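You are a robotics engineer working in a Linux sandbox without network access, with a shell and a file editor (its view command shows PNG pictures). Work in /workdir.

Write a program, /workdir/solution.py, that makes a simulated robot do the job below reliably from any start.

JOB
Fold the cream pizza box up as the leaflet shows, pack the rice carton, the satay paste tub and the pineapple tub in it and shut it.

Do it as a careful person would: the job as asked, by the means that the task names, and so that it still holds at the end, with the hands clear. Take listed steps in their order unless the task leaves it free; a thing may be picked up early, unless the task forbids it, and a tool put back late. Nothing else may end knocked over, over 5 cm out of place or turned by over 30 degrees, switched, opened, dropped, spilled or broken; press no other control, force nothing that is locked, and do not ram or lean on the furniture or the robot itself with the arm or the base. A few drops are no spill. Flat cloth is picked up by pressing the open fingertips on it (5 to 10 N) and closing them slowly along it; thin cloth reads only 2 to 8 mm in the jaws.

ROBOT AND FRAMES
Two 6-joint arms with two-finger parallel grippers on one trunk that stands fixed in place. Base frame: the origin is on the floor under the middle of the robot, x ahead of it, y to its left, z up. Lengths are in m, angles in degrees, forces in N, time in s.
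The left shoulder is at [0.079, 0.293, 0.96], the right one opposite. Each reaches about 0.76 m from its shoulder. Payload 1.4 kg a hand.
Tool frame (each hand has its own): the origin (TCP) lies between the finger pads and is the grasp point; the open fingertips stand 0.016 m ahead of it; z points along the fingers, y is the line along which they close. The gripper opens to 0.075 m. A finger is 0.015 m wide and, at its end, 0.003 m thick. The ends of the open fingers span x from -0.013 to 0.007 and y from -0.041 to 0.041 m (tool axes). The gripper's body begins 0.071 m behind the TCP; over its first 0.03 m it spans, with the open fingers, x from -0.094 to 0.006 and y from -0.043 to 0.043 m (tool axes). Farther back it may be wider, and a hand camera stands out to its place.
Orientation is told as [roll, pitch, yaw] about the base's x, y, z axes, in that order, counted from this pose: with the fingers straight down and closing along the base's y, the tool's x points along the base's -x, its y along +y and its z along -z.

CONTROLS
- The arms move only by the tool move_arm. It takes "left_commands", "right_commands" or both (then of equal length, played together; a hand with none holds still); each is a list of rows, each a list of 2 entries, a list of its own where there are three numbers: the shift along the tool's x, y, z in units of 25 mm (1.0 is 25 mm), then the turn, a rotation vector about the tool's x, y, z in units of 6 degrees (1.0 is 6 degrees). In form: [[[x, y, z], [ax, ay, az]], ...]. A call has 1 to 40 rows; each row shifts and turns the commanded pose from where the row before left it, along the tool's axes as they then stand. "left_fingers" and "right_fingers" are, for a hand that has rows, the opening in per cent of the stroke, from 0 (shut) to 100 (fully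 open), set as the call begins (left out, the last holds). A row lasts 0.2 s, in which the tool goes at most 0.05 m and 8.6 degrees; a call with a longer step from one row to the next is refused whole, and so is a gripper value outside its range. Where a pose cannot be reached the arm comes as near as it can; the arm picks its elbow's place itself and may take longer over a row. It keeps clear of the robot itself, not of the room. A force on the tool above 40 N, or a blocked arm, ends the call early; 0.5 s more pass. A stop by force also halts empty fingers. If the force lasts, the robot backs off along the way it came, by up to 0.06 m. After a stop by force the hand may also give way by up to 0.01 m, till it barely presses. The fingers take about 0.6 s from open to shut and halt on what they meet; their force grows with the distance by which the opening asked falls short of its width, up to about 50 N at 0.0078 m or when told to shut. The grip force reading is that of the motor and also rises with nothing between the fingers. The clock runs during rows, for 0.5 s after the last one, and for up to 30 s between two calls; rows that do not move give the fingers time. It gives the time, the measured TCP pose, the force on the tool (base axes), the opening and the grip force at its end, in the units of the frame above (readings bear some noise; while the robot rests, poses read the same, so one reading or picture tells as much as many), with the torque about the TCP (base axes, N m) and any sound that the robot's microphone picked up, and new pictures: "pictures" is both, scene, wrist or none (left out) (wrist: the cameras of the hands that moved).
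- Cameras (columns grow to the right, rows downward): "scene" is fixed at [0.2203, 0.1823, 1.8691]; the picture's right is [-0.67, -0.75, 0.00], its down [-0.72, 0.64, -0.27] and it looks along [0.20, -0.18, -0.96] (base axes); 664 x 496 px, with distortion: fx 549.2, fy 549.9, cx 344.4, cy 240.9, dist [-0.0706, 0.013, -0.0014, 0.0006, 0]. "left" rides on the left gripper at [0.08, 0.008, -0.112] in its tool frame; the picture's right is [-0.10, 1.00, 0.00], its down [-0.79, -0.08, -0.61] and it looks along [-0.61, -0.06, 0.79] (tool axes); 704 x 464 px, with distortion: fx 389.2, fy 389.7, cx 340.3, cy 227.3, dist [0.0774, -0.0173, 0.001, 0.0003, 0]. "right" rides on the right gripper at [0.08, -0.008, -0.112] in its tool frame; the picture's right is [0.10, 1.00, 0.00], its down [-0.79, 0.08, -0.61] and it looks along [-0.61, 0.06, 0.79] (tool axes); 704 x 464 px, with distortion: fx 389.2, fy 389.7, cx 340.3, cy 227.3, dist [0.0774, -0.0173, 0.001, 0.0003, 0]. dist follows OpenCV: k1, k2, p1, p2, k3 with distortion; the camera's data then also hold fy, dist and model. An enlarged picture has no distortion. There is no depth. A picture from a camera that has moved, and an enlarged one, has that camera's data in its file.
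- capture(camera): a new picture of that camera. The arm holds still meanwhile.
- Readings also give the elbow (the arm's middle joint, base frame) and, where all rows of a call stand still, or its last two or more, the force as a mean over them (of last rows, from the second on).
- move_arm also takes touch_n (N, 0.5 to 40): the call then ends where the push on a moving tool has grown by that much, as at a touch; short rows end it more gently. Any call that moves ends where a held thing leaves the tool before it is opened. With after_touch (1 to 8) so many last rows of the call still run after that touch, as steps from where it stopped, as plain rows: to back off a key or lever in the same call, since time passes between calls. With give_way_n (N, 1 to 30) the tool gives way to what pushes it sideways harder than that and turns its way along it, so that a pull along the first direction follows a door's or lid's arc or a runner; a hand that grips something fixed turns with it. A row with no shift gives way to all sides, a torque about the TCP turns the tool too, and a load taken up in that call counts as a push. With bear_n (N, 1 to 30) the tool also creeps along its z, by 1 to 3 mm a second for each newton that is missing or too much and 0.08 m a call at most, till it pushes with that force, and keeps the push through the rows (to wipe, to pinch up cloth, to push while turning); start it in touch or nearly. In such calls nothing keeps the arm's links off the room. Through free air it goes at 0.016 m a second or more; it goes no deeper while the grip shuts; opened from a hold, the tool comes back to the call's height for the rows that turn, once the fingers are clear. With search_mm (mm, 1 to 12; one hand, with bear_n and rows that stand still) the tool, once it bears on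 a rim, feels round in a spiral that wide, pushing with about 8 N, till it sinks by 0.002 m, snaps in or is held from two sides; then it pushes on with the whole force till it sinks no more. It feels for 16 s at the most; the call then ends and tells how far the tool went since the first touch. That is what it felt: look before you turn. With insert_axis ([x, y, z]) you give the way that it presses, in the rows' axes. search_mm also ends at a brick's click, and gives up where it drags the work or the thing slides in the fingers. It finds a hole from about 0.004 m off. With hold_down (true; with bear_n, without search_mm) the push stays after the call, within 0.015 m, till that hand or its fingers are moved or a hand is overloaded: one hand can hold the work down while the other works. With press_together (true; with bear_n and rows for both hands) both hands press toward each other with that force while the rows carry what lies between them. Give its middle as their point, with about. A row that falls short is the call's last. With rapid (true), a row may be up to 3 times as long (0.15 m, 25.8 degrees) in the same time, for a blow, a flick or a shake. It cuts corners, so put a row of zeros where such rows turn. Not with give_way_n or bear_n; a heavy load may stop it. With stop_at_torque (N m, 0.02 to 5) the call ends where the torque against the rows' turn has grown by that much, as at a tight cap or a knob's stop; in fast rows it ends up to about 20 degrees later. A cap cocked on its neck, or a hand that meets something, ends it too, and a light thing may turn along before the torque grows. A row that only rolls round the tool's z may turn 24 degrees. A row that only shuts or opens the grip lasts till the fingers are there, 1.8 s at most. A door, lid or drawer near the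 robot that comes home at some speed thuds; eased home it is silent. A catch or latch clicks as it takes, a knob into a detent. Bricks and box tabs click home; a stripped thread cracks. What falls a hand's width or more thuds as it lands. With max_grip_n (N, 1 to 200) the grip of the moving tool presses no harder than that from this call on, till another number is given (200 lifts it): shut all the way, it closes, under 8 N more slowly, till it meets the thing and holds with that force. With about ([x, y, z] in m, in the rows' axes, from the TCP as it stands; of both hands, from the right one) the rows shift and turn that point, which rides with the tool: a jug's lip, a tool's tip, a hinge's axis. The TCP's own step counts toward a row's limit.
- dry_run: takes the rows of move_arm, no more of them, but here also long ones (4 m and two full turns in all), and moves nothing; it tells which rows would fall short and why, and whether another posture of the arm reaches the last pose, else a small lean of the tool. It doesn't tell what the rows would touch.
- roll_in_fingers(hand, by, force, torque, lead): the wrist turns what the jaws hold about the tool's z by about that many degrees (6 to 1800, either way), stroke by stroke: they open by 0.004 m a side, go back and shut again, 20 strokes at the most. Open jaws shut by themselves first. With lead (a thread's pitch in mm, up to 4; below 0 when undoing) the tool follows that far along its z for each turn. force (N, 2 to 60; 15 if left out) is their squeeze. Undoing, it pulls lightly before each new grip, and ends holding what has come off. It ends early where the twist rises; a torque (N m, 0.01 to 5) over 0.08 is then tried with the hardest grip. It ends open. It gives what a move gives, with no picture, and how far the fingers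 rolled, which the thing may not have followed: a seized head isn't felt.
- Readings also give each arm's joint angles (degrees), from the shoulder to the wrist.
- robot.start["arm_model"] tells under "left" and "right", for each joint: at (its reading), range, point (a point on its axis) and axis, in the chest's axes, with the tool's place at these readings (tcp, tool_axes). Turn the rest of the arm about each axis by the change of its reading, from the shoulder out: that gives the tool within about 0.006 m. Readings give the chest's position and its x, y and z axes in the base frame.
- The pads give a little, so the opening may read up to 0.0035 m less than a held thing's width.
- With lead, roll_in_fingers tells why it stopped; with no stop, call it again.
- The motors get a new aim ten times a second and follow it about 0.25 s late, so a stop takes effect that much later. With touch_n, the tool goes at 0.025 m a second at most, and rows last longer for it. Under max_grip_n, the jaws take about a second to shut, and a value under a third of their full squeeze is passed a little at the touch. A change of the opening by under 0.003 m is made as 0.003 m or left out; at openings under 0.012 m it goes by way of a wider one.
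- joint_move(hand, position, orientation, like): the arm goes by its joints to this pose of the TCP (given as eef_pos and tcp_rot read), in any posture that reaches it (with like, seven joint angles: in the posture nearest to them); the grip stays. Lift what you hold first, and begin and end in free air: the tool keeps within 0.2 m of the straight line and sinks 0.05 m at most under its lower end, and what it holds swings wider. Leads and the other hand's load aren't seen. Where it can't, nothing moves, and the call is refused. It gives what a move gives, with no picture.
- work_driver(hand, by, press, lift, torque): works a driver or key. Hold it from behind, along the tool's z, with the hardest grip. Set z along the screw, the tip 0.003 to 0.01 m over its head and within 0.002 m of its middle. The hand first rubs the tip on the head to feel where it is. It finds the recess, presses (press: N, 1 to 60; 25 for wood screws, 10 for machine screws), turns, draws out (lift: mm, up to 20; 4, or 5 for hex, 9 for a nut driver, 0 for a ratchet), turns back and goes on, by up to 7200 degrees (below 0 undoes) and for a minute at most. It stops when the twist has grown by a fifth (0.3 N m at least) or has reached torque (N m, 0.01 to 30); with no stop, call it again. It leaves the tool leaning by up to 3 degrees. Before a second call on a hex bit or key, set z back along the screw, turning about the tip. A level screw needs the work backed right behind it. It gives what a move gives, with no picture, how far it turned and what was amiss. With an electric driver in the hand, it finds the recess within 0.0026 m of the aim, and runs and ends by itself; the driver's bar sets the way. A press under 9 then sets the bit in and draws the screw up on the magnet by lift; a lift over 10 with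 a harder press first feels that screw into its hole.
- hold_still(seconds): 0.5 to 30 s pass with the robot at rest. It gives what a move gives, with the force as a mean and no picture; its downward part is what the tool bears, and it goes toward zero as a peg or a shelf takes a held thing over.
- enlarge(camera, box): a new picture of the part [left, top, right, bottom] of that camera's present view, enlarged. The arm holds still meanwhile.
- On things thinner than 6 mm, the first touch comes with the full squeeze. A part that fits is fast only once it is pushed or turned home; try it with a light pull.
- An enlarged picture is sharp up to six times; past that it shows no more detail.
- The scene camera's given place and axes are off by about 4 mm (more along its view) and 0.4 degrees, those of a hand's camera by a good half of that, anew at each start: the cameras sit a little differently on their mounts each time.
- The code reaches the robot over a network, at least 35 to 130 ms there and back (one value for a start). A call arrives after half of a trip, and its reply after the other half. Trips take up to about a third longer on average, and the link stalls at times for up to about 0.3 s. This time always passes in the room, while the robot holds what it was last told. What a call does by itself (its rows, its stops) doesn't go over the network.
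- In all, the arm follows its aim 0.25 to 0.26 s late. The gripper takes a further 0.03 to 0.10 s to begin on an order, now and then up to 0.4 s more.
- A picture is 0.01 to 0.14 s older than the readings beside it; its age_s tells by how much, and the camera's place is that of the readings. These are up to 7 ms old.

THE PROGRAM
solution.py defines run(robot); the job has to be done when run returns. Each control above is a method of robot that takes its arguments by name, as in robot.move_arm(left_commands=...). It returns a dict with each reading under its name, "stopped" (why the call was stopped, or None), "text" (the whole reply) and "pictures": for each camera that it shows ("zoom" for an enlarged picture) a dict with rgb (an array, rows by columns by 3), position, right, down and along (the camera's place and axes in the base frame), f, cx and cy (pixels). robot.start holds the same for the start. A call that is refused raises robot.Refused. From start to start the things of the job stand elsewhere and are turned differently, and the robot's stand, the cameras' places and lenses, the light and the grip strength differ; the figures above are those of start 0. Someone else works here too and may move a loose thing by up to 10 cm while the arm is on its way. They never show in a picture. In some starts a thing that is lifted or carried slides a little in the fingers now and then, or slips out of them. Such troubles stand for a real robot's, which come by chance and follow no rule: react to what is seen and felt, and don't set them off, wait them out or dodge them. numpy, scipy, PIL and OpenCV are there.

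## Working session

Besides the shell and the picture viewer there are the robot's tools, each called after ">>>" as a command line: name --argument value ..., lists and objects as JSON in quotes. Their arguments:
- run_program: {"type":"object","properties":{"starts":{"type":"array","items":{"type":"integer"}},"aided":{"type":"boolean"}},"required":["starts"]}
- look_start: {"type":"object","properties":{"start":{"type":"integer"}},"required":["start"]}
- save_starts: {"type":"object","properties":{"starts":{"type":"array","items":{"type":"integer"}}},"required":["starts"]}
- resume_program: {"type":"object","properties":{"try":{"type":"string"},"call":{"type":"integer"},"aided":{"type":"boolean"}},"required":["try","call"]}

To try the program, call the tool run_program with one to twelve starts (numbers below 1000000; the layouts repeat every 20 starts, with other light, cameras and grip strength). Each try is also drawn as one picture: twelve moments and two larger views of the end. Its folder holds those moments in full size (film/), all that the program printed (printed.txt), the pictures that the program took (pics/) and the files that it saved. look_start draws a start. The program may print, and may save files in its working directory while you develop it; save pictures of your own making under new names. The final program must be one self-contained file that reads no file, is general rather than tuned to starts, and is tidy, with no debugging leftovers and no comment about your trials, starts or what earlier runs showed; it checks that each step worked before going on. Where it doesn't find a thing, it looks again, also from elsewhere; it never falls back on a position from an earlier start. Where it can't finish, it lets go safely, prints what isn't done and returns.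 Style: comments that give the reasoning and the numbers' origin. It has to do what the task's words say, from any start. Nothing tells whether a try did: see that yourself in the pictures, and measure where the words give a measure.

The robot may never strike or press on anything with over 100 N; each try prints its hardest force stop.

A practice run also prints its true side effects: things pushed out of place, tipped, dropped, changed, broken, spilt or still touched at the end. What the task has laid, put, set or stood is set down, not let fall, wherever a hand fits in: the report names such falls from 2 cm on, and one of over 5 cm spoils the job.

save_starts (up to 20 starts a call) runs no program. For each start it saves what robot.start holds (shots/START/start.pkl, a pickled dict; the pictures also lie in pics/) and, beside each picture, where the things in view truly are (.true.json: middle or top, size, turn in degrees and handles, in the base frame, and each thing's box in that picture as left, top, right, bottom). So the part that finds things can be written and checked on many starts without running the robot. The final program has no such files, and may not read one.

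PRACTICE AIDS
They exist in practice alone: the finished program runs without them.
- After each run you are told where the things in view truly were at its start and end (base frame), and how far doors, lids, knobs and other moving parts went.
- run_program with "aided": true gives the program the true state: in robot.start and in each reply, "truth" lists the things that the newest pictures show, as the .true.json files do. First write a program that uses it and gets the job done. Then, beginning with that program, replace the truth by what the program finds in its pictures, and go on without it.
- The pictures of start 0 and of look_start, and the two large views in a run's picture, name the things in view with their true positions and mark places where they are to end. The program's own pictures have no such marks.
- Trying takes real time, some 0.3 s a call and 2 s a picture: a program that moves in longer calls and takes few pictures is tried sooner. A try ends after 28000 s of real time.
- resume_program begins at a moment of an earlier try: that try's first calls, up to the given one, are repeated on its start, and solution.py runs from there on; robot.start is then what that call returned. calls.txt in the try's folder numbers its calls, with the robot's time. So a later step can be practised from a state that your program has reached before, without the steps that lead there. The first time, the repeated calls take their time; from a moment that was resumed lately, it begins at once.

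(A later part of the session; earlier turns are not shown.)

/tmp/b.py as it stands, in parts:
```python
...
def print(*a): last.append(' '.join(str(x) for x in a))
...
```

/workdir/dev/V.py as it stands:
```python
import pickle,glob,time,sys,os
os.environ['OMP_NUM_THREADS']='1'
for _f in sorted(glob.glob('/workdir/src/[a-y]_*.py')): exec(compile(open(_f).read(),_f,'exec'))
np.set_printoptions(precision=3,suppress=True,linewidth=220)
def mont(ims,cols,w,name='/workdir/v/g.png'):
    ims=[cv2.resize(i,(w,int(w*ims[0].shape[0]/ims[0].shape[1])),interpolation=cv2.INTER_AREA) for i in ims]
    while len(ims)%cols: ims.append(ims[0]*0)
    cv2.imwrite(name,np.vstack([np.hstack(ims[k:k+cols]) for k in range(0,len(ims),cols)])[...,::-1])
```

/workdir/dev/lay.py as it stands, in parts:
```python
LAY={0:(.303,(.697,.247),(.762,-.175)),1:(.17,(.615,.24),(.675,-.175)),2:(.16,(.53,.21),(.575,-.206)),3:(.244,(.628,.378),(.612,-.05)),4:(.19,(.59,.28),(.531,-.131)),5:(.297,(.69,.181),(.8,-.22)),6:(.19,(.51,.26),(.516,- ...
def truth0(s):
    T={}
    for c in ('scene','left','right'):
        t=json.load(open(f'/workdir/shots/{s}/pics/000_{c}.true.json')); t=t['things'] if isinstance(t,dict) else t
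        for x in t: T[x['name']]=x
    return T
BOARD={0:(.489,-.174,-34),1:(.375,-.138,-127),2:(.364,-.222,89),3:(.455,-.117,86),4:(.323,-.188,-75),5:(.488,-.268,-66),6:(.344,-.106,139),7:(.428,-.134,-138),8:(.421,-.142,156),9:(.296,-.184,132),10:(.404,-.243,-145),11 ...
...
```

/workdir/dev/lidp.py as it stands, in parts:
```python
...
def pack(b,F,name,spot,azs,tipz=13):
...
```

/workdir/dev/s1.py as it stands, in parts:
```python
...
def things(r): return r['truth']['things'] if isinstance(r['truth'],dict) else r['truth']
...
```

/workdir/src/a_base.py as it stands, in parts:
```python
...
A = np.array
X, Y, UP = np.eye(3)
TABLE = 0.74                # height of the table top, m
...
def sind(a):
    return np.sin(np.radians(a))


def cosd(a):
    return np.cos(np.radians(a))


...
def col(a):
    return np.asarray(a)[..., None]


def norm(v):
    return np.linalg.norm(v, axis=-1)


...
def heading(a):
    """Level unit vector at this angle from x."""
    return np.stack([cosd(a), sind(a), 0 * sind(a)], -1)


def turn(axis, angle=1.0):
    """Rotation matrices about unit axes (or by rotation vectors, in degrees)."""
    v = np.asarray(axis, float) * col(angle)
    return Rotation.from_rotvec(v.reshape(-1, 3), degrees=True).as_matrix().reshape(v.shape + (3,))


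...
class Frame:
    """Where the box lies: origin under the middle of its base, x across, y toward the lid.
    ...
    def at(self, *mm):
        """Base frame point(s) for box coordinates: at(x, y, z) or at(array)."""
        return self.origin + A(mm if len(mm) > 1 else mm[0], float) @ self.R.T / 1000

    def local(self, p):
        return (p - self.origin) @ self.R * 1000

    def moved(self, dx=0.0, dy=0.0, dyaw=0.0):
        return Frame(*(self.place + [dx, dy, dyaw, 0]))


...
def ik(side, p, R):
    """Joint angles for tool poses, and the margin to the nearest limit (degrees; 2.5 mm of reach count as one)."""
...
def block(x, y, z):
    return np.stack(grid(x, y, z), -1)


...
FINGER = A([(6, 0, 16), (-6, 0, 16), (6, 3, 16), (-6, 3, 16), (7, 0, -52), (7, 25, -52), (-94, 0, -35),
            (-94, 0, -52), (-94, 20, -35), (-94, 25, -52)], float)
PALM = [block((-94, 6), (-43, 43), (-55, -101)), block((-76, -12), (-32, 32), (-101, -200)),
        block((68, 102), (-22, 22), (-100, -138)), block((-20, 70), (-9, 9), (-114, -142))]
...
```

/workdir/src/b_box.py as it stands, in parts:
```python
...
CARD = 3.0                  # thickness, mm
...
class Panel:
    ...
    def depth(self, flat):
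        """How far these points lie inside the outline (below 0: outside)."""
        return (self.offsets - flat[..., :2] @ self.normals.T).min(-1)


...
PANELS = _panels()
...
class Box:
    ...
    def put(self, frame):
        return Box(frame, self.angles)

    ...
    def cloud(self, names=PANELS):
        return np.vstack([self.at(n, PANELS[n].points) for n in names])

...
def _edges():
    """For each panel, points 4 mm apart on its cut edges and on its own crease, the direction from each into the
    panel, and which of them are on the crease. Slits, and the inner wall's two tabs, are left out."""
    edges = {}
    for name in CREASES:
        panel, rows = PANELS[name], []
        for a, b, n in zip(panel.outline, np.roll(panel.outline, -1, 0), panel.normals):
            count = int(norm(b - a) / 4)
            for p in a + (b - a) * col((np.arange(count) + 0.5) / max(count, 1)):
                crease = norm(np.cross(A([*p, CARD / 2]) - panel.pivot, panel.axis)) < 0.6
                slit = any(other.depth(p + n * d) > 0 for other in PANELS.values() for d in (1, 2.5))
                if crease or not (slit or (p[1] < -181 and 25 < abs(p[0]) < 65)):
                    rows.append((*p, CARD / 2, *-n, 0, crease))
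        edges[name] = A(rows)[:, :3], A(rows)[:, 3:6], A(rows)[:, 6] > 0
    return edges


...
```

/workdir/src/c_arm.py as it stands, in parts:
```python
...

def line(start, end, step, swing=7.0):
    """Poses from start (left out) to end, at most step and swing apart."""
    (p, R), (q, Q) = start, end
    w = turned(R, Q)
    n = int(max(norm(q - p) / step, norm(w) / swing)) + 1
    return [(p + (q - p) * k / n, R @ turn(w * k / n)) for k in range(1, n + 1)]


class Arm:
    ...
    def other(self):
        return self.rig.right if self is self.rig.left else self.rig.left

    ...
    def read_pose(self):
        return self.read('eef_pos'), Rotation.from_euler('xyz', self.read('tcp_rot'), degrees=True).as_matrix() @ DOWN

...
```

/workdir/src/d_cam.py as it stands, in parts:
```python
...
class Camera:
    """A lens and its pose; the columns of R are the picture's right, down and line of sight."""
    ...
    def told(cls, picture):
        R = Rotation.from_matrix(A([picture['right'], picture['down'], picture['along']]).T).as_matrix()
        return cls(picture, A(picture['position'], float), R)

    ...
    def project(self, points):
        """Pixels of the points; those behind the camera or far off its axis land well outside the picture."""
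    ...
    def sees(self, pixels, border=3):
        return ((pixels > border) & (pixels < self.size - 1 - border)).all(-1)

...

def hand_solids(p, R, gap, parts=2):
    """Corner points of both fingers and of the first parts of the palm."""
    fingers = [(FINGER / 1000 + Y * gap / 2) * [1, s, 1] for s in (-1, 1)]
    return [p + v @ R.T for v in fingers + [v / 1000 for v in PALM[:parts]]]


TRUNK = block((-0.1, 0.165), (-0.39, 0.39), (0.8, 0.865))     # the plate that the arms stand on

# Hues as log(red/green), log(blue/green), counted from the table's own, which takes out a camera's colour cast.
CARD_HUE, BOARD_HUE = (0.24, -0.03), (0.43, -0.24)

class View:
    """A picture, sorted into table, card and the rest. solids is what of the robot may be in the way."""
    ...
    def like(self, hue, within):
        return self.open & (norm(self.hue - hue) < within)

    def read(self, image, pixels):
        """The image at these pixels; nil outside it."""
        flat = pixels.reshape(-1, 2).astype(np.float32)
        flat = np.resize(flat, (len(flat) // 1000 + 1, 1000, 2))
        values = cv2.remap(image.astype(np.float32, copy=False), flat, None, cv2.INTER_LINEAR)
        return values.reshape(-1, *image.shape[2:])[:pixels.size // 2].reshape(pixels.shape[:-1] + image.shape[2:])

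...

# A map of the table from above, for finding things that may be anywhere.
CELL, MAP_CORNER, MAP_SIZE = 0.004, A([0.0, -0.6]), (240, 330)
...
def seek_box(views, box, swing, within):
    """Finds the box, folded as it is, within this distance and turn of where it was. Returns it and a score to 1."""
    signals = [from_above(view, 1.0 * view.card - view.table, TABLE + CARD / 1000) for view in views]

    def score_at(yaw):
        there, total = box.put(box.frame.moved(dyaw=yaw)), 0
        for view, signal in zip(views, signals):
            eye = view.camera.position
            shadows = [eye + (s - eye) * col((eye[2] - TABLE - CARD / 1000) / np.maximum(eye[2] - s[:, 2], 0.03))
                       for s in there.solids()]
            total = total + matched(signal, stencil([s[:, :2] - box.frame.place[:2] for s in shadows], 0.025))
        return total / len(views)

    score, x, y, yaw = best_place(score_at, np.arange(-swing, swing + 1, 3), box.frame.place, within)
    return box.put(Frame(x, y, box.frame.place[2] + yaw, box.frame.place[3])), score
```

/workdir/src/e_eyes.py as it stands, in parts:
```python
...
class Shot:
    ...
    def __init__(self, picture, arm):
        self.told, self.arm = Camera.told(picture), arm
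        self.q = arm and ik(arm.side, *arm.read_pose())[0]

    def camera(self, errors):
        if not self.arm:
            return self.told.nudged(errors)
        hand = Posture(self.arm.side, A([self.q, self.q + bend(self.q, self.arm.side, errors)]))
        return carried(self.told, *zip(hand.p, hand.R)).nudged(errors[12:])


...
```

View /workdir/v/g.png

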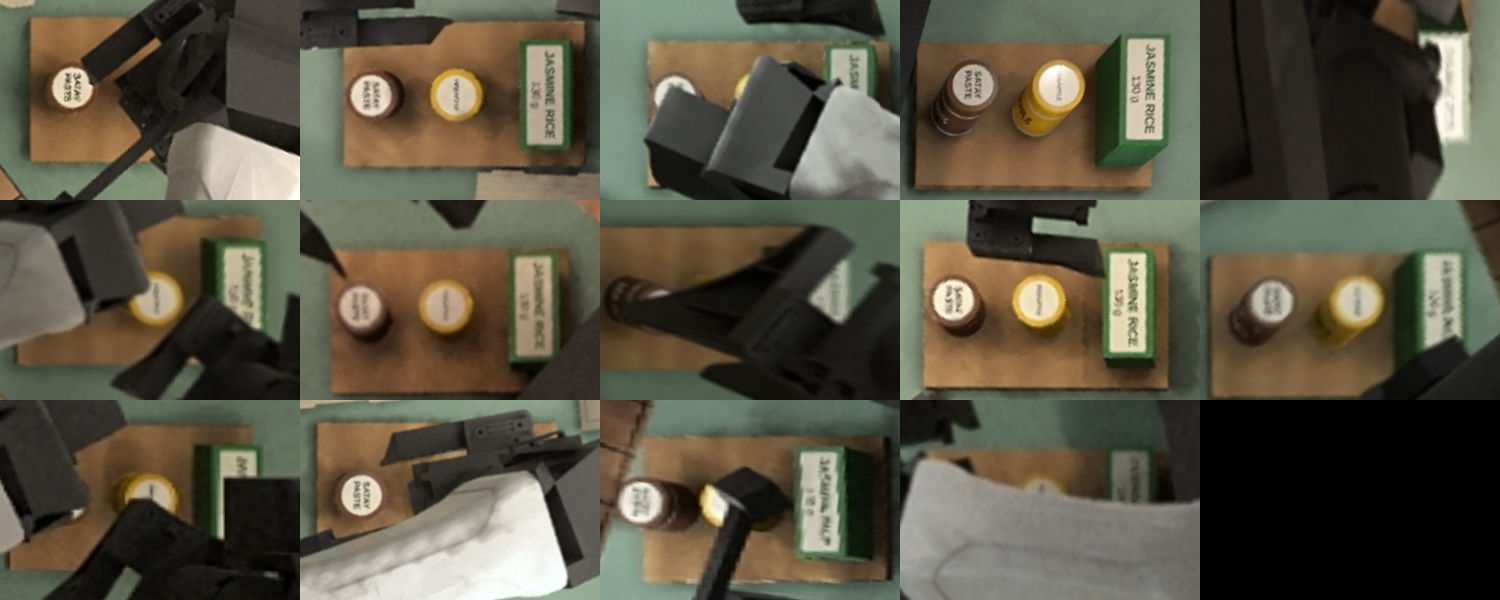

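```bash
cd /workdir; cat > /tmp/a.py <<'E'
exec(open('/workdir/dev/V.py').read()); import json; exec(open('dev/lay.py').read())
class Rb: pass
def stat(v,mask,tag):
    if mask.sum()>30: print('   ',tag,int(mask.sum()),np.median(v.hue[mask],0).round(2),np.percentile(v.hue[mask],[10,90],axis=0).round(2).T.tolist(),'light',round(float(np.median(v.light[mask])-np.median(v.light[v.table])),2))
def sample(v,T):
    c=v.camera
    for n in ('rice carton','satay paste tub','pineapple tub'):
        if n not in T: continue
        t=T[n]; uv=c.project(A([*t['centre'][:2],.78])); 
        if not c.sees(uv,30): continue
        r=.075*c.picture['f']/norm(c.position-t['centre'])*(1 if 'rice' in n else .55); yy,xx=np.mgrid[:c.size[1],:c.size[0]]; near=(np.hypot(xx-uv[0],yy-uv[1])<r)&v.open; red,blue=np.moveaxis(v.hue,-1,0)
        m={'rice carton':red<-.2,'satay paste tub':(red>.5)&(blue>-.15),'pineapple tub':blue<-.7}[n]
        stat(v,near&m,n)
        if 'rice' in n: stat(v,near&(v.light>np.percentile(v.light[near],92)),'label')
for s in (1,3,6,8,13):
    st=pickle.load(open(f'shots/{s}/start.pkl','rb')); print(s); sample(View(Camera.told(st['pictures']['scene']),[TRUNK]),truth0(s))
for s in (4,6,13):
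    rec=pickle.load(open(f'/workdir/runs/059_start{s}/rec.pkl','rb')); T=truth0(s)
    for r in rec[9:13]:
        print(s,r['cam']); sample(View(Camera.told(r['pic']),[TRUNK]),T)
E
python3 /tmp/a.py | cut -c1-150
```

```text
1
    label 360 [0.18 0.13] [[0.18, 0.18], [0.13, 0.14]] light 0.85
3
    label 358 [0.19 0.13] [[0.18, 0.2], [0.05, 0.13]] light 0.86
6
    rice carton 114 [-0.25 -0.39] [[-0.27, -0.21], [-0.41, -0.34]] light -0.11
    label 272 [0.16 0.07] [[0.15, 0.16], [0.06, 0.08]] light 0.46
    pineapple tub 77 [ 0.4  -0.93] [[0.27, 0.46], [-1.33, -0.73]] light -0.19
8
    rice carton 127 [-0.23 -0.35] [[-0.26, -0.2], [-0.42, -0.3]] light 0.15
    label 337 [0.17 0.07] [[0.14, 0.18], [0.05, 0.08]] light 0.8
    pineapple tub 148 [ 0.46 -0.93] [[0.37, 0.51], [-1.53, -0.74]] light -0.16
13
    rice carton 84 [-0.29 -0.69] [[-0.35, -0.21], [-0.84, -0.43]] light -0.83
    label 169 [ 0.18 -0.01] [[0.08, 0.28], [-0.2, 0.04]] light 0.54
    pineapple tub 79 [ 0.47 -1.15] [[0.41, 0.54], [-1.61, -0.76]] light -0.54
4 right
4 right
4 right
4 right
6 right
    pineapple tub 2153 [ 0.42 -1.04] [[0.41, 0.43], [-1.26, -0.77]] light 0.29
6 right
6 right
    satay paste tub 68 [ 0.53 -0.14] [[0.51, 0.54], [-0.15, -0.13]] light -0.45
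6 right
13 right
    satay paste tub 122 [ 0.54 -0.13] [[0.52, 0.55], [-0.15, -0.12]] light -0.51
13 right
13 right
13 right
    rice carton 306 [-0.23 -0.71] [[-0.26, -0.2], [-0.76, -0.41]] light -0.96
    label 508 [0.21 0.05] [[0.17, 0.22], [0.04, 0.06]] light 0.57
    pineapple tub 489 [-0.19 -0.75] [[-0.24, 0.2], [-0.89, -0.71]] light -1.13
```

```bash
cd /workdir; cat > /tmp/a.py <<'E'
exec(open('/workdir/dev/V.py').read()); import json; exec(open('dev/lay.py').read())
import matplotlib; matplotlib.use('Agg')
E
python3 /tmp/a.py 2>&1 | tail -1
cat > /tmp/a.py <<'E'
exec(open('/workdir/dev/V.py').read()); import json; exec(open('dev/lay.py').read())
ims=[]
def crop(v,T):
    b=T['rice kit board']; F=Frame(*b['centre'][:2],b['yaw']); g=np.stack(np.meshgrid(np.arange(-100,100.),np.arange(-150,150.),indexing='ij'),-1); uv=v.camera.project(F.at(np.dstack([g,np.full(g.shape[:2],40)])))
    if v.camera.sees(uv).mean()<.6: return
    rgb=v.read(v.camera.picture['rgb'],uv); h=v.read(v.hue,uv); red,blue=np.moveaxis(h,-1,0)
    m=rgb*0; m[(red<-.1)&(blue<-.15)|(red<-.2)]=(0,200,0); m[(blue<-.55)&(red>.2)]=(255,255,0); m[(red>.42)&(blue>-.3*red-.0)&(blue<.1)]=(200,0,0); m[norm(h-[.17,.1])<.09]=255; m[norm(h-BOARD_HUE)<.1]=(0,0,160)
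    ims.extend([rgb.astype(np.uint8),m.astype(np.uint8)])
    print([h[100,j].round(2).tolist() for j in (52,80,100,128,170,200)])
for s in (1,3,6,8,9):
    st=pickle.load(open(f'shots/{s}/start.pkl','rb')); crop(View(Camera.told(st['pictures']['scene']),[TRUNK]),truth0(s))
for s in (4,6,13):
    rec=pickle.load(open(f'/workdir/runs/059_start{s}/rec.pkl','rb')); T=truth0(s); T.update({t['name']:t for r in rec for t in r['truth']})
    for r in rec[:1]+rec[9:17]: crop(View(Camera.told(r['pic']),[TRUNK]),T)
mont(ims[:36],6,250)
E
python3 /tmp/a.py | cut -c1-150 | head -3
```

```text
ModuleNotFoundError: No module named 'matplotlib'
[[0.5400000214576721, -0.23999999463558197], [0.20999999344348907, 0.05000000074505806], [0.4699999988079071, -0.28999999165534973], [0.25999999046325
[[0.3100000023841858, 0.029999999329447746], [0.18000000715255737, 0.12999999523162842], [0.23999999463558197, 0.09000000357627869], [0.43000000715255Traceback (most recent call last):
  File "/tmp/a.py", line 11, in <module>
    st=pickle.load(open(f'shots/{s}/start.pkl','rb')); crop(View(Camera.told(st['pictures']['scene']),[TRUNK]),truth0(s))
                                                       ~~~~^^^^^^^^^^^^^^^^^^^^^^^^^^^^^^^^^^^^^^^^^^^^^^^^^^^^^^^^^^^^^^
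  File "/tmp/a.py", line 4, in crop
    b=T['rice kit board']; F=Frame(*b['centre'][:2],b['yaw']); g=np.stack(np.meshgrid(np.arange(-100,100.),np.arange(-150,150.),indexing='ij'),-1); uv=v.camera.project(F.at(np.dstack([g,np.full(g.shape[:2],40)])))
      ~^^^^^^^^^^^^^^^^^^
KeyError: 'rice kit board'
```

View /workdir/v/g.png

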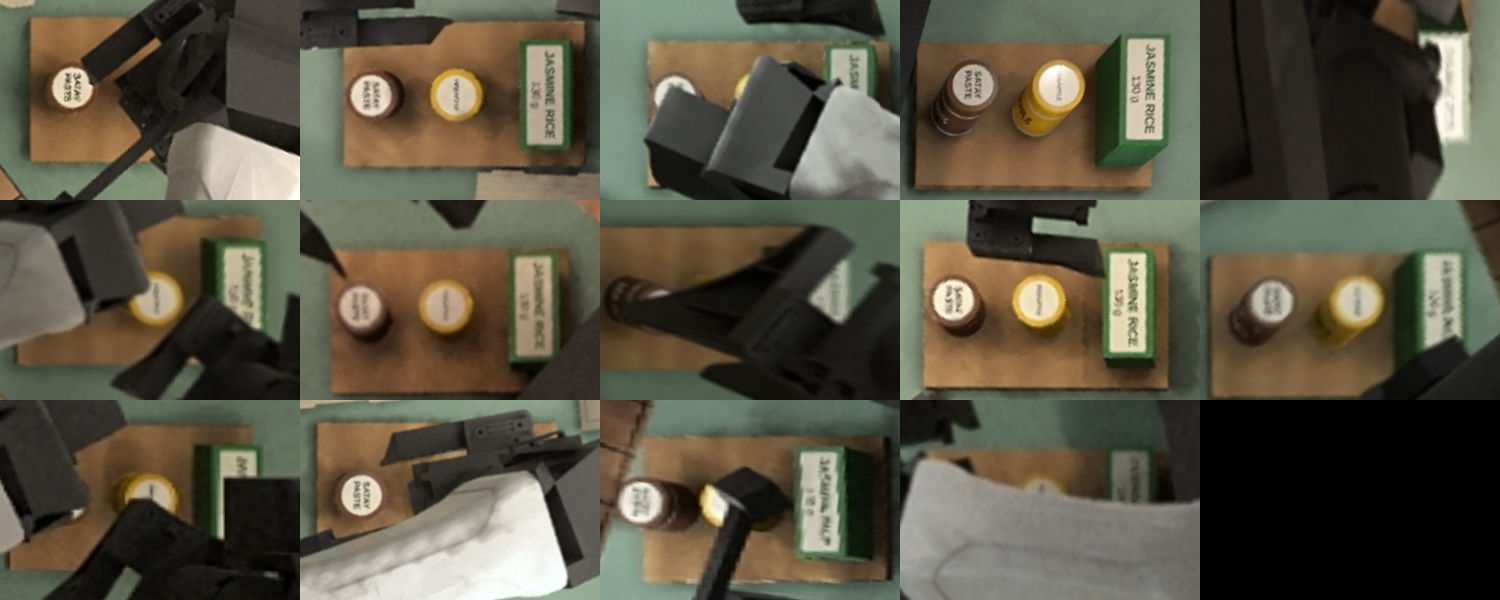

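```bash
cd /workdir; sed -i "s/b=T\['rice kit board'\]; F=Frame(\*b\['centre'\]\[:2\],b\['yaw'\])/F=Frame(*BOARD[s])/; /print(\[h/d" /tmp/a.py; python3 /tmp/a.py
```

```text
(no output)
```

View /workdir/v/g.png

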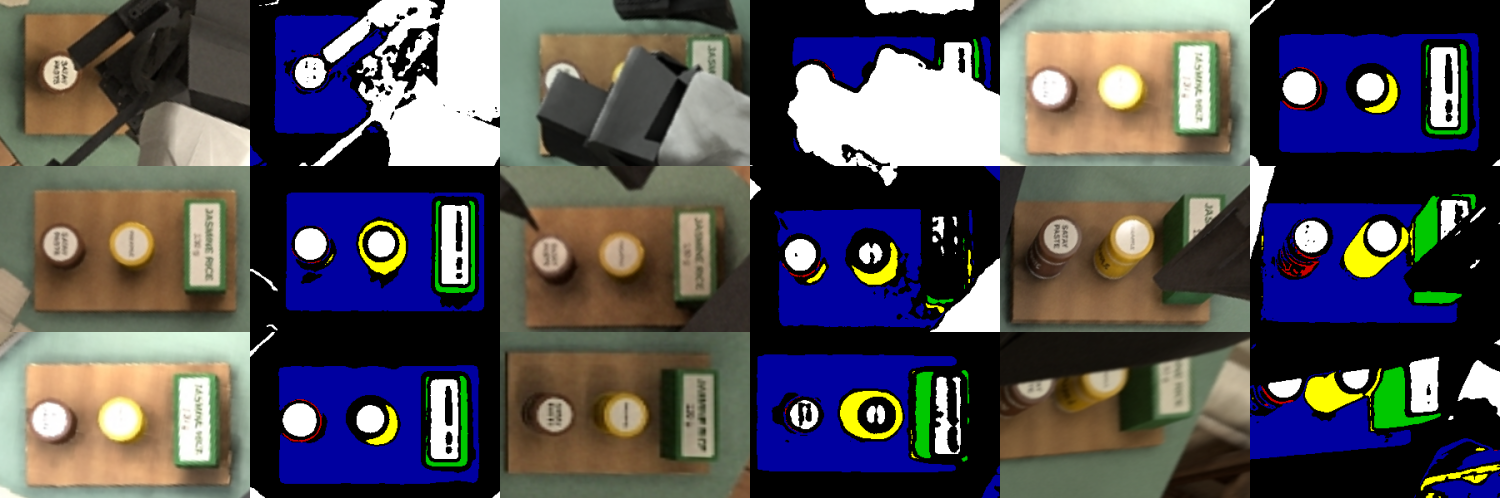

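```bash
cd /workdir; python3 - <<'E'
import re
p='src/d_cam.py'; s=open(p).read()
s=s[:s.index('# A map of the table from above')].rstrip()+'\n'
s=s.replace('''    """Corner points of both fingers and of the first parts of the palm."""
    fingers = [(FINGER / 1000 + Y * gap / 2) * [1, s, 1] for s in (-1, 1)]
    return [p + v @ R.T for v in fingers + [v / 1000 for v in PALM[:parts]]]
''','''    """Corner points of both fingers with their carriages, of the rail, and of the first parts of the palm."""
    finger = np.vstack([FINGER, block((-96, 13), (0, 31), (-45, -68))]) / 1000 + Y * gap / 2
    palm = [block((-94, 10), (-50, 50), (-66, -90))] + PALM[1:parts]
    return [p + v @ R.T for v in [finger, finger * [1, -1, 1]] + [v / 1000 for v in palm]]
''').replace('def hand_solids(p, R, gap, parts=2)','def hand_solids(p, R, gap, parts=1)')
s=s.replace("TRUNK = block((-0.1, 0.165), (-0.39, 0.39), (0.8, 0.865))     # the plate that the arms stand on","TRUNK = block((-0.1, 0.165), (-0.45, 0.45), (0.8, 0.865))     # the plate that the arms stand on")
s=s.replace("CARD_HUE, BOARD_HUE = (0.24, -0.03), (0.43, -0.24)","CARD_HUE, BOARD_HUE, LEAFLET_HUE, LABEL_HUE = (0.24, -0.03), (0.43, -0.24), (0.2, 0.05), (0.18, 0.08)")
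open(p,'w').write(s)
p='src/b_box.py'; s=open(p).read()
s=s.replace("slit = any(other.depth(p + n * d) > 0 for other in PANELS.values() for d in (1, 2.5))","slit = any(other.depth(p + n * d) > 0 for other in PANELS.values() for d in (1, 2.5, 4))")
open(p,'w').write(s)
p='src/c_arm.py'; s=open(p).read()
s=s.replace('def line(start, end, step, swing=7.0):','def line(start, end, step, swing=8.3):')
open(p,'w').write(s)
E
cat > src/f_room.py <<'E'


# ---------------------------------------------------------------------------------------------------- the room

class Chart:
    """A square of the table as cells seen from above, for finding things that may be anywhere in it."""

    def __init__(self, middle, half, cell):
        self.cell, self.middle, offsets = cell, A(middle[:2]), np.arange(-half, half + 1e-6, cell)
        self.xy = self.middle + np.stack(np.meshgrid(offsets, offsets, indexing='ij'), -1)

    def read(self, view, image, height):
        return view.read(image, view.camera.project(np.dstack([self.xy, np.full(self.xy.shape[:2], height)])))

    def fused(self, views, image_of, height):
        """The mean over the views that see each cell; nil where none does."""
        total = sum(self.read(view, image_of(view) * view.open, height) for view in views)
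        return total / np.maximum(sum(self.read(view, view.open, height) for view in views), 0.5)

    def patch(self, shapes, grow=0.0):
        """Mask of these convex outlines (m, about its middle), or of a ring of this width round them."""
        size = int((max(abs(shape[:, :2]).max() for shape in shapes) + grow) / self.cell) + 2
        inside = np.zeros((2 * size + 1,) * 2, np.uint8)
        for shape in shapes:
            corners = ((shape[:, 1::-1] / self.cell + size) * 16).round().astype(np.int32)
            cv2.fillConvexPoly(inside, cv2.convexHull(corners), 1, shift=4)
        return (inside == 0) & (cv2.distanceTransform(1 - inside, cv2.DIST_L2, 3) <= grow / self.cell) if grow else inside

    def mean(self, signal, shapes, ring=0.0):
        """For each cell, the signal's mean under the shapes (or the ring round them) when they are put there."""
        patch = self.patch(shapes, ring).astype(np.float32)
        return cv2.filter2D(signal, -1, patch / patch.sum(), borderType=cv2.BORDER_CONSTANT)

    def best(self, score_at, yaws, within=9.0):
        """The best score in the maps that score_at gives for each yaw, and its place, to a fraction of a cell."""
        allowed = norm(self.xy - self.middle) < within
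        allowed[[0, -1]] = allowed[:, [0, -1]] = False
        score, yaw = max(((score_at(yaw), yaw) for yaw in yaws), key=lambda tried: tried[0][allowed].max())
        i, j = np.unravel_index(np.where(allowed, score, -9).argmax(), score.shape)
        shift = [np.clip((c - a) / (2 * max(2 * b - a - c, 1e-6)), -0.5, 0.5)
                 for a, b, c in (score[i - 1:i + 2, j], score[i, j - 1:j + 2])]
        return float(score[i, j]), Frame(*self.xy[i, j] + self.cell * A(shift), yaw)


def strip(x, y, yaw):
    return block(x, y, (0,)) @ turn(UP, yaw).T


def seek_box(views, box, swing, within):
    """Finds the box, folded as it is, within this distance and turn of where it was. Returns it and a score to 1."""
    chart, level = Chart(box.frame.place, min(within + 0.36, 0.7), 0.004), TABLE + CARD / 1000
    signals = [chart.read(view, 1.0 * view.card - view.table, level) for view in views]

    def score_at(yaw):
        solids, total = box.put(box.frame.moved(dyaw=yaw)).solids(), 0
        for view, signal in zip(views, signals):
            eye = view.camera.position
            shadows = [(eye + (s - eye) * col((eye[2] - level) / np.maximum(eye[2] - s[:, 2], (eye[2] - level) / 2)))
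                       [:, :2] - chart.middle for s in solids]
            total = total + chart.mean(signal, shadows) - chart.mean(signal, shadows, 0.025)
        return total / (2 * len(views))

    score, found = chart.best(score_at, np.arange(-swing, swing + 1, 3), within)
    return box.put(Frame(*found.place + [0, 0, *box.frame.place[2:]])), score


class Item:
    """A thing to pack. It is found by the white label on its top, and told from the others by the hue round it."""

    def __init__(self, name, size, label, rim, spot):
        self.name, self.size, self.label, self.rim, self.spot = name, A(size), label, A(rim), spot
        self.round = size[0] == size[1]
        self.frame, self.foot, self.packed = None, TABLE + BOARD_SIZE[2], False

    def seek(self, view, near, within, foot):
        """Its place in one view, were it standing at the height foot, and a score up to 1."""
        chart, top = Chart(near, within + 0.07, 0.002), foot + self.size[2]
        blue, seen = chart.read(view, view.light + view.hue[..., 1], top), chart.read(view, view.open, top)
        hue = chart.read(view, view.hue, top)

        def score_at(yaw):
            label = [self.label @ turn(UP, yaw).T]
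            contrast = chart.mean(blue, label) - chart.mean(blue, label, 0.005)
            off_hue = np.maximum(norm(chart.mean(hue, label) - LABEL_HUE) - 0.1, 0) * 4 + \
                np.maximum(norm(chart.mean(hue, label, 0.005) - self.rim) - 0.25, 0) * 3
            return np.tanh(contrast / 0.7) - off_hue - 2 * np.maximum(0.95 - chart.mean(seen, label, 0.005), 0)

        score, frame = chart.best(score_at, [0] if self.round else np.arange(0, 180, 6), within)
        return (score, frame) if self.round else chart.best(score_at, frame.place[2] + np.arange(-4, 5), within)


# Sizes (m) and hues as the pictures show them. The spots (box frame, mm) leave 16 mm or more between the things.
BOARD_SIZE, LEAFLET_SIZE, LEAFLET_LEAN = A([0.15, 0.25, 0.009]), A([0.193, 0.42, 0.265]), 20
TUB_LABEL = heading(np.arange(0, 360, 15)) * 0.0185
ITEMS = [('rice carton', (0.11, 0.05, 0.03), block((-0.047, 0.047), (-0.018, 0.018), (0,)), (-0.1, -0.25), (0, 38)),
         ('satay paste tub', (0.052, 0.052, 0.033), TUB_LABEL, (0.48, -0.05), (-34, -32)),
         ('pineapple tub', (0.052, 0.052, 0.033), TUB_LABEL, (0.4, -0.85), (34, -32))]


def block_gap(points, frame, size, foot=TABLE):
    """Distance of points from an upright block."""
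    beyond = abs(frame.local(points) / 1000 - UP * (foot - TABLE + size[2] / 2)) - size / 2
    return norm(np.maximum(beyond, 0)) + np.minimum(beyond.max(-1), 0)


class Room:
    """What lies round the box. Edge and leaflet are frames whose x points away from the robot."""

    def __init__(self):
        self.edge = self.board = None
        self.leaflet = Frame(0.46, 0, 0)        # till it is seen, the arms keep to the near part of their reach
        self.items = [Item(*item) for item in ITEMS]

    def survey(self, views):
        """Finds the table's near edge, the leaflet's foot and the board; returns what is still missing."""
        chart = Chart((0.5, 0.05), 0.6, 0.004)
        table = np.max([chart.read(view, view.table & view.open, TABLE) for view in views], 0)
        paper = chart.fused(views, lambda view: 1.0 * view.like(LEAFLET_HUE, 0.08) - view.table, TABLE)
        wood = chart.fused(views, lambda view: 1.0 * view.like(BOARD_HUE, 0.11) - view.table, TABLE + BOARD_SIZE[2])

        def edge(yaw):
            return chart.mean(table, [strip((0, 0.04), (-0.35, 0.35), yaw)]) - \
                3 * chart.mean(table, [strip((-0.06, -0.004), (-0.35, 0.35), yaw)])

        def leaflet(yaw):       # paper behind the line, table in front of it and at both its ends
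            half = LEAFLET_SIZE[1] / 2
            ends = [strip((0, 0.03), (s * (half + 0.02), s * (half + 0.05)), yaw) for s in (-1, 1)]
            return 0.5 * chart.mean(paper, [strip((0.002, 0.04), (-half, half), yaw)]) - \
                0.3 * chart.mean(paper, [strip((-0.03, -0.002), (-half, half), yaw)]) - 0.2 * chart.mean(paper, ends)

        def board(yaw):
            outline = [strip(*np.outer(BOARD_SIZE[:2], (-0.5, 0.5)), yaw)]
            return (chart.mean(wood, outline) - chart.mean(wood, outline, 0.015)) / 2

        missing = []
        for name, score_at, yaws, least in (('edge', edge, np.arange(-8, 9), 0.2),
                                            ('leaflet', leaflet, np.arange(-24, 25, 1.5), 0.5),
                                            ('board', board, np.arange(0, 180, 3), 0.5)):
            score, frame = chart.best(score_at, yaws)
            if score > least:
                setattr(self, name, frame)
            else:
                missing.append(name)
        return missing

    def gap(self, points, but=None):
        """Distance of points from the leaflet (taken as endless sideways), the board and the things but one."""
        x, _, z = np.moveaxis(self.leaflet.local(points) / 1000, -1, 0)
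        gaps = [np.maximum(z * sind(LEAFLET_LEAN) - x * cosd(LEAFLET_LEAN), z - LEAFLET_SIZE[2])]
        gaps += [block_gap(points, self.board, BOARD_SIZE)] if self.board else []
        gaps += [block_gap(points, item.frame, item.size, item.foot) for item in self.items
                 if item.frame and item is not but and not item.packed]
        return np.min(gaps, 0)

    def box_gap(self, box):
        """Least distance of the box from all that, and from the trunk's plate."""
        points = box.cloud()
        return min(self.gap(points).min(), block_gap(points, Frame(0, 0, 0), A([0.33, 0.9, 0.07]), 0.8).min())

    def inside(self, points):
        """How far points lie inside the table's edge."""
        return self.edge.local(points)[..., 0] / 1000
E
cat > /tmp/a.py <<'E'
exec(open('/workdir/dev/V.py').read()); import json; exec(open('dev/lay.py').read())
for s in range(20):
    st=pickle.load(open(f'shots/{s}/start.pkl','rb')); c=Camera.told(st['pictures']['scene']); v=View(c,[TRUNK]); r=Room(); t=time.time(); sc=[]
    ob=Chart.best
    def b(self,*a,**k):
        x=ob(self,*a,**k); sc.append((round(x[0],2),x[1].place[:3].round(3).tolist())); return x
    Chart.best=b; r.survey([v]); Chart.best=ob; e,a,b_=LAY[s]; m=(A(a)+b_)/2
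    print(s,sc[0],e,'|',sc[1],m.round(3),round(np.degrees(np.arctan2(b_[0]-a[0],a[1]-b_[1]))),'|',sc[2],BOARD[s],round(time.time()-t,1))
E
python3 /tmp/a.py
```

```text
0 (0.82, [0.311, 0.223, 0.0]) 0.303 | (0.49, [0.748, 0.044, 15.0]) [0.73  0.036] 9 | (0.67, [0.49, -0.176, 147.0]) (0.489, -0.174, -34) 1.1
1 (0.56, [0.216, 0.034, 1.0]) 0.17 | (0.62, [0.652, 0.038, 10.5]) [0.645 0.032] 8 | (0.39, [0.384, -0.133, 51.0]) (0.375, -0.138, -127) 1.1
2 (0.31, [0.189, 0.054, 0.0]) 0.16 | (0.59, [0.553, 0.02, 3.0]) [0.552 0.002] 6 | (0.61, [0.357, -0.227, 90.0]) (0.364, -0.222, 89) 1.1
3 (0.8, [0.247, 0.036, 0.0]) 0.244 | (0.85, [0.624, 0.168, -1.5]) [0.62  0.164] -2 | (0.38, [0.444, -0.119, 87.0]) (0.455, -0.117, 86) 1.0
4 (0.61, [0.211, 0.243, -1.0]) 0.19 | (0.57, [0.548, 0.082, -4.5]) [0.56  0.075] -8 | (0.54, [0.325, -0.178, 105.0]) (0.323, -0.188, -75) 1.0
5 (0.42, [0.301, 0.168, 0.0]) 0.297 | (0.88, [0.744, -0.031, 13.5]) [ 0.745 -0.02 ] 15 | (0.24, [0.787, 0.083, 12.0]) (0.488, -0.268, -66) 1.0
6 (0.67, [0.835, -0.009, 1.0]) 0.19 | (0.68, [0.932, 0.117, 0.0]) [0.513 0.043] 1 | (0.69, [0.343, -0.099, 138.0]) (0.344, -0.106, 139) 1.1
7 (0.77, [0.263, 0.032, 0.0]) 0.26 | (0.82, [0.68, 0.17, -13.5]) [0.682 0.168] -15 | (0.37, [0.184, 0.526, 0.0]) (0.428, -0.134, -138) 1.1
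8 (0.64, [0.259, -0.186, 0.0]) 0.256 | (0.82, [0.661, 0.078, -4.5]) [0.655 0.075] -3 | (0.72, [0.423, -0.151, 156.0]) (0.421, -0.142, 156) 1.1
9 (0.28, [0.215, 0.16, 1.0]) 0.2 | (0.61, [0.552, 0.15, -16.5]) [0.528 0.142] -9 | (0.57, [0.296, -0.174, 132.0]) (0.296, -0.184, 132) 1.1
10 (0.39, [0.204, -0.134, 8.0]) 0.17 | (0.87, [0.545, 0.103, 0.0]) [0.548 0.114] -1 | (0.53, [0.39, -0.239, 36.0]) (0.404, -0.243, -145) 1.1
11 (0.72, [0.215, 0.039, 0.0]) 0.215 | (0.85, [0.677, -0.035, -13.5]) [ 0.676 -0.032] -13 | (0.63, [0.389, -0.271, 96.0]) (0.379, -0.275, 95) 1.0
12 (0.42, [0.255, 0.211, 0.0]) 0.247 | (0.86, [0.699, -0.017, -6.0]) [ 0.703 -0.017] -7 | (0.57, [0.517, -0.187, 159.0]) (0.52, -0.186, 157) 1.0
13 (0.8, [0.307, 0.28, 0.0]) 0.303 | (0.81, [0.731, 0.0, 0.0]) [0.736 0.   ] 1 | (0.41, [0.647, -0.48, 87.0]) (0.476, -0.233, -151) 1.0
14 (0.96, [0.203, 0.095, 0.0]) 0.2 | (0.7, [1.024, -0.131, 0.0]) [0.617 0.002] -2 | (0.34, [0.391, -0.289, 171.0]) (0.454, -0.256, -99) 1.0
15 (0.63, [0.319, -0.136, 0.0]) 0.315 | (0.85, [0.748, -0.059, -13.5]) [ 0.748 -0.059] -14 | (0.66, [0.498, -0.257, 63.0]) (0.487, -0.256, -117) 1.0
16 (0.71, [0.183, 0.06, 1.0]) 0.16 | (0.8, [0.565, 0.186, -1.5]) [0.564 0.182] -2 | (0.55, [0.312, -0.128, 21.0]) (0.305, -0.115, 20) 1.0
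17 (0.82, [0.251, 0.216, 0.0]) 0.25 | (0.72, [0.704, -0.038, -13.5]) [ 0.695 -0.05 ] -16 | (0.26, [0.474, 0.45, 75.0]) (0.482, -0.232, -133) 1.1
18 (0.69, [0.295, 0.209, 1.0]) 0.284 | (0.86, [0.716, 0.111, -4.5]) [0.72  0.107] -6 | (0.68, [0.571, -0.066, 165.0]) (0.576, -0.072, -14) 1.1
19 (0.83, [0.177, 0.292, 2.0]) 0.17 | (0.73, [0.599, -0.052, -12.0]) [ 0.6  -0.05] -14 | (0.41, [0.042, 0.537, 90.0]) (0.293, -0.165, 79) 1.0
```

```bash
cd /workdir; python3 - <<'E'
p='src/f_room.py'; s=open(p).read()
a=s.index('    def best(self'); b=s.index('        score, yaw = max(')
s=s[:a]+'''    def within(self, distance):
        return norm(self.xy - self.middle) < distance

    def best(self, score_at, yaws, allowed):
        """The best score in the maps that score_at gives for each yaw, and its place, to a fraction of a cell."""
        allowed = np.pad(allowed[1:-1, 1:-1], 1)
'''+s[b:]
s=s.replace("np.arange(-swing, swing + 1, 3), within)","np.arange(-swing, swing + 1, 3), chart.within(within))")
s=s.replace('''        score, frame = chart.best(score_at, [0] if self.round else np.arange(0, 180, 6), within)
        return (score, frame) if self.round else chart.best(score_at, frame.place[2] + np.arange(-4, 5), within)
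''','''        allowed = chart.within(within)
        score, frame = chart.best(score_at, [0] if self.round else np.arange(0, 180, 6), allowed)
        return (score, frame) if self.round else chart.best(score_at, frame.place[2] + np.arange(-4, 5), allowed)
''')
s=s.replace('''    def survey(self, views):''','''    def survey(self, views, blank):''')
s=s.replace('''        paper = chart.fused(views, lambda view: 1.0 * view.like(LEAFLET_HUE, 0.08) - view.table, TABLE)
''','''        paper = chart.fused(views, lambda view: 1.0 - view.like(BOARD_HUE, 0.11) - 2.0 * view.table, TABLE)
        flat = blank.frame.local(np.dstack([chart.xy, np.full(table.shape, TABLE)]))
        paper[np.max([panel.depth(flat) for panel in PANELS.values()], 0) > -6] = -0.5
''')
a=s.index('        missing = []'); b=s.index('            if score > least:')
s=s[:a]+'''        missing, ahead = [], chart.xy[..., 0]       # the wall behind the table is beyond reach, and is left out
        for name, score_at, yaws, allowed, least in (
                ('edge', edge, np.arange(-3, 4), ahead < 0.45, 0.2),
                ('leaflet', leaflet, np.arange(-24, 25, 1.5), (ahead > 0.4) & (ahead < 0.85), 0.55),
                ('board', board, np.arange(0, 180, 3), chart.within(0.55), 0.55)):
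            score, frame = chart.best(score_at, yaws, allowed)
'''+s[b:]
open(p,'w').write(s)
p='src/d_cam.py'; s=open(p).read()
s=s.replace("CARD_HUE, BOARD_HUE, LEAFLET_HUE, LABEL_HUE = (0.24, -0.03), (0.43, -0.24), (0.2, 0.05), (0.18, 0.08)","CARD_HUE, BOARD_HUE, LABEL_HUE = (0.24, -0.03), (0.43, -0.24), (0.18, 0.08)")
open(p,'w').write(s)
p='src/e_eyes.py'; s=open(p).read()
s=s.replace('''        self.told, self.arm = Camera.told(picture), arm
        self.q = arm and ik(arm.side, *arm.read_pose())[0]
''','''        self.told, self.arm = Camera.told(picture), arm
        self.q = ik(arm.side, *arm.read_pose())[0] if arm else None
''')
open(p,'w').write(s)
E
mv src/e_eyes.py src/e_cal.py
sed -i 's/r.survey(\[v\])/r.survey([v],Box(Frame(*BLANK[s])))/' /tmp/a.py; python3 /tmp/a.py | cut -d'|' -f1,2
```

```text
0 (0.82, [0.311, 0.223, 0.0]) 0.303 | (0.88, [0.748, 0.043, 15.0]) [0.73  0.036] 9 
1 (0.56, [0.216, 0.034, 1.0]) 0.17 | (0.72, [0.653, 0.038, 10.5]) [0.645 0.032] 8 
2 (0.31, [0.189, 0.054, 0.0]) 0.16 | (0.68, [0.556, 0.02, 3.0]) [0.552 0.002] 6 
3 (0.8, [0.247, 0.036, 0.0]) 0.244 | (0.97, [0.624, 0.168, -1.5]) [0.62  0.164] -2 
4 (0.61, [0.211, 0.243, -1.0]) 0.19 | (0.76, [0.548, 0.083, -4.5]) [0.56  0.075] -8 
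5 (0.42, [0.301, 0.168, 0.0]) 0.297 | (0.96, [0.744, -0.03, 13.5]) [ 0.745 -0.02 ] 15 
6 (0.39, [0.212, -0.304, 0.0]) 0.19 | (0.69, [0.51, 0.055, 3.0]) [0.513 0.043] 1 
7 (0.77, [0.263, 0.032, 0.0]) 0.26 | (0.95, [0.681, 0.169, -13.5]) [0.682 0.168] -15 
8 (0.64, [0.259, -0.186, 0.0]) 0.256 | (0.95, [0.661, 0.078, -4.5]) [0.655 0.075] -3 
9 (0.28, [0.215, 0.16, 1.0]) 0.2 | (0.69, [0.552, 0.15, -16.5]) [0.528 0.142] -9 
10 (0.35, [0.199, 0.078, 2.0]) 0.17 | (0.96, [0.548, 0.111, -1.5]) [0.548 0.114] -1 
11 (0.72, [0.215, 0.039, 0.0]) 0.215 | (0.97, [0.676, -0.036, -13.5]) [ 0.676 -0.032] -13 
12 (0.42, [0.255, 0.211, 0.0]) 0.247 | (0.97, [0.699, -0.017, -6.0]) [ 0.703 -0.017] -7 
13 (0.8, [0.307, 0.28, 0.0]) 0.303 | (0.95, [0.733, -0.002, 1.5]) [0.736 0.   ] 1 
14 (0.96, [0.203, 0.095, 0.0]) 0.2 | (0.79, [0.624, 0.018, -3.0]) [0.617 0.002] -2 
15 (0.63, [0.319, -0.136, 0.0]) 0.315 | (0.97, [0.749, -0.059, -13.5]) [ 0.748 -0.059] -14 
16 (0.71, [0.183, 0.06, 1.0]) 0.16 | (0.89, [0.565, 0.187, -1.5]) [0.564 0.182] -2 
17 (0.82, [0.251, 0.216, 0.0]) 0.25 | (0.78, [0.704, -0.038, -13.5]) [ 0.695 -0.05 ] -16 
18 (0.69, [0.295, 0.209, 1.0]) 0.284 | (0.96, [0.717, 0.111, -4.5]) [0.72  0.107] -6 
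19 (0.83, [0.177, 0.292, 2.0]) 0.17 | (0.81, [0.6, -0.053, -12.0]) [ 0.6  -0.05] -14 
```

```bash
cd /workdir; grep -rhi "other arm\|out of reach\|robot itself\|too near" runs/*/log.txt runs/*/printed.txt runs/*/calls.txt 2>/dev/null | sed 's/[0-9.]\+/N/g' | cut -c1-260 | sort | uniq -c | sort -rn | head -8; head -c 900 runs/059_start4/calls.txt; python3 - <<'E'
import pickle
f=open('/workdir/runs/058_start14/data.pkl','rb'); c,r=pickle.load(f); print(list(r)); print(r['text'][:1500])
E
```

```text
     27    >> left hand out of reach, approached as far as the arm can: row N (row N: joint N at its end (N is at the shoulder); short by N m and N degrees)
     10    >> left hand out of reach, approached as far as the arm can: row N (row N: the arm would meet the other arm; short by N m and N degrees)
      8    >> right hand out of reach, approached as far as the arm can: row N (row N: the arm would meet the other arm; short by N m and N degrees)
      6     if 'other arm' in r['text'] or r['stopped'] and 'touch_n' not in kw: raise SystemError('short')
      5    >> right hand out of reach, approached as far as the arm can: row N (row N: the arm would meet the robot's body; short by N m and N degrees)
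      4    >> right hand out of reach, approached as far as the arm can: row N (row N: joint N at its end (N is at the shoulder); short by N m and N degrees)
      3    >> left hand out of reach, approached as far as the arm can: row N (row N: the arm would meet the robot's body; short by N m and N degrees)
      2 left hand would fall short: row N (row N: the arm would meet the other arm; short by N m and N degrees; another posture of the arm reaches the last pose)
1 0.8 s joint_move
2 1.6 s joint_move
3 4.4 s move_arm
4 7.8 s move_arm
5 7.9 s capture
6 10.9 s move_arm
7 11.0 s capture
8 15.4 s move_arm
9 15.5 s capture
10 19.5 s move_arm
11 19.6 s capture
12 28.2 s move_arm
13 29.0 s move_arm
14 29.1 s capture
15 32.1 s move_arm
16 32.2 s capture
17 34.8 s move_arm
18 34.9 s capture
19 40.1 s move_arm
20 40.2 s capture
21 42.9 s move_arm
22 43.0 s capture
23 46.2 s move_arm
24 49.3 s move_arm
25 49.4 s capture
26 51.8 s move_arm
27 51.9 s capture
28 56.7 s move_arm
29 56.8 s capture
30 62.8 s move_arm
31 62.9 s capture
32 71.7 s move_arm
33 72.9 s move_arm
34 73.0 s capture
35 75.4 s move_arm
36 75.5 s capture
37 78.1 s move_arm
38 78.2 s capture
39 81.2 s move_arm
40 81.3 s capture
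41 88.1 s move_arm
['stopped', 't', 'left_eef_pos', 'left_tcp_rot', 'left_ft_force', 'left_moment', 'left_finger_gap', 'left_grip_force', 'left_joint angles', 'left_elbow', 'right_eef_pos', 'right_tcp_rot', 'right_ft_force', 'right_moment', 'right_finger_gap', 'right_grip_force', 'right_joint angles', 'right_elbow', "right joints allow a turn about the tool's z of", 'chest position', 'chest axes']Traceback (most recent call last):
  File "<stdin>", line 2, in <module>
KeyError: 'text'
```

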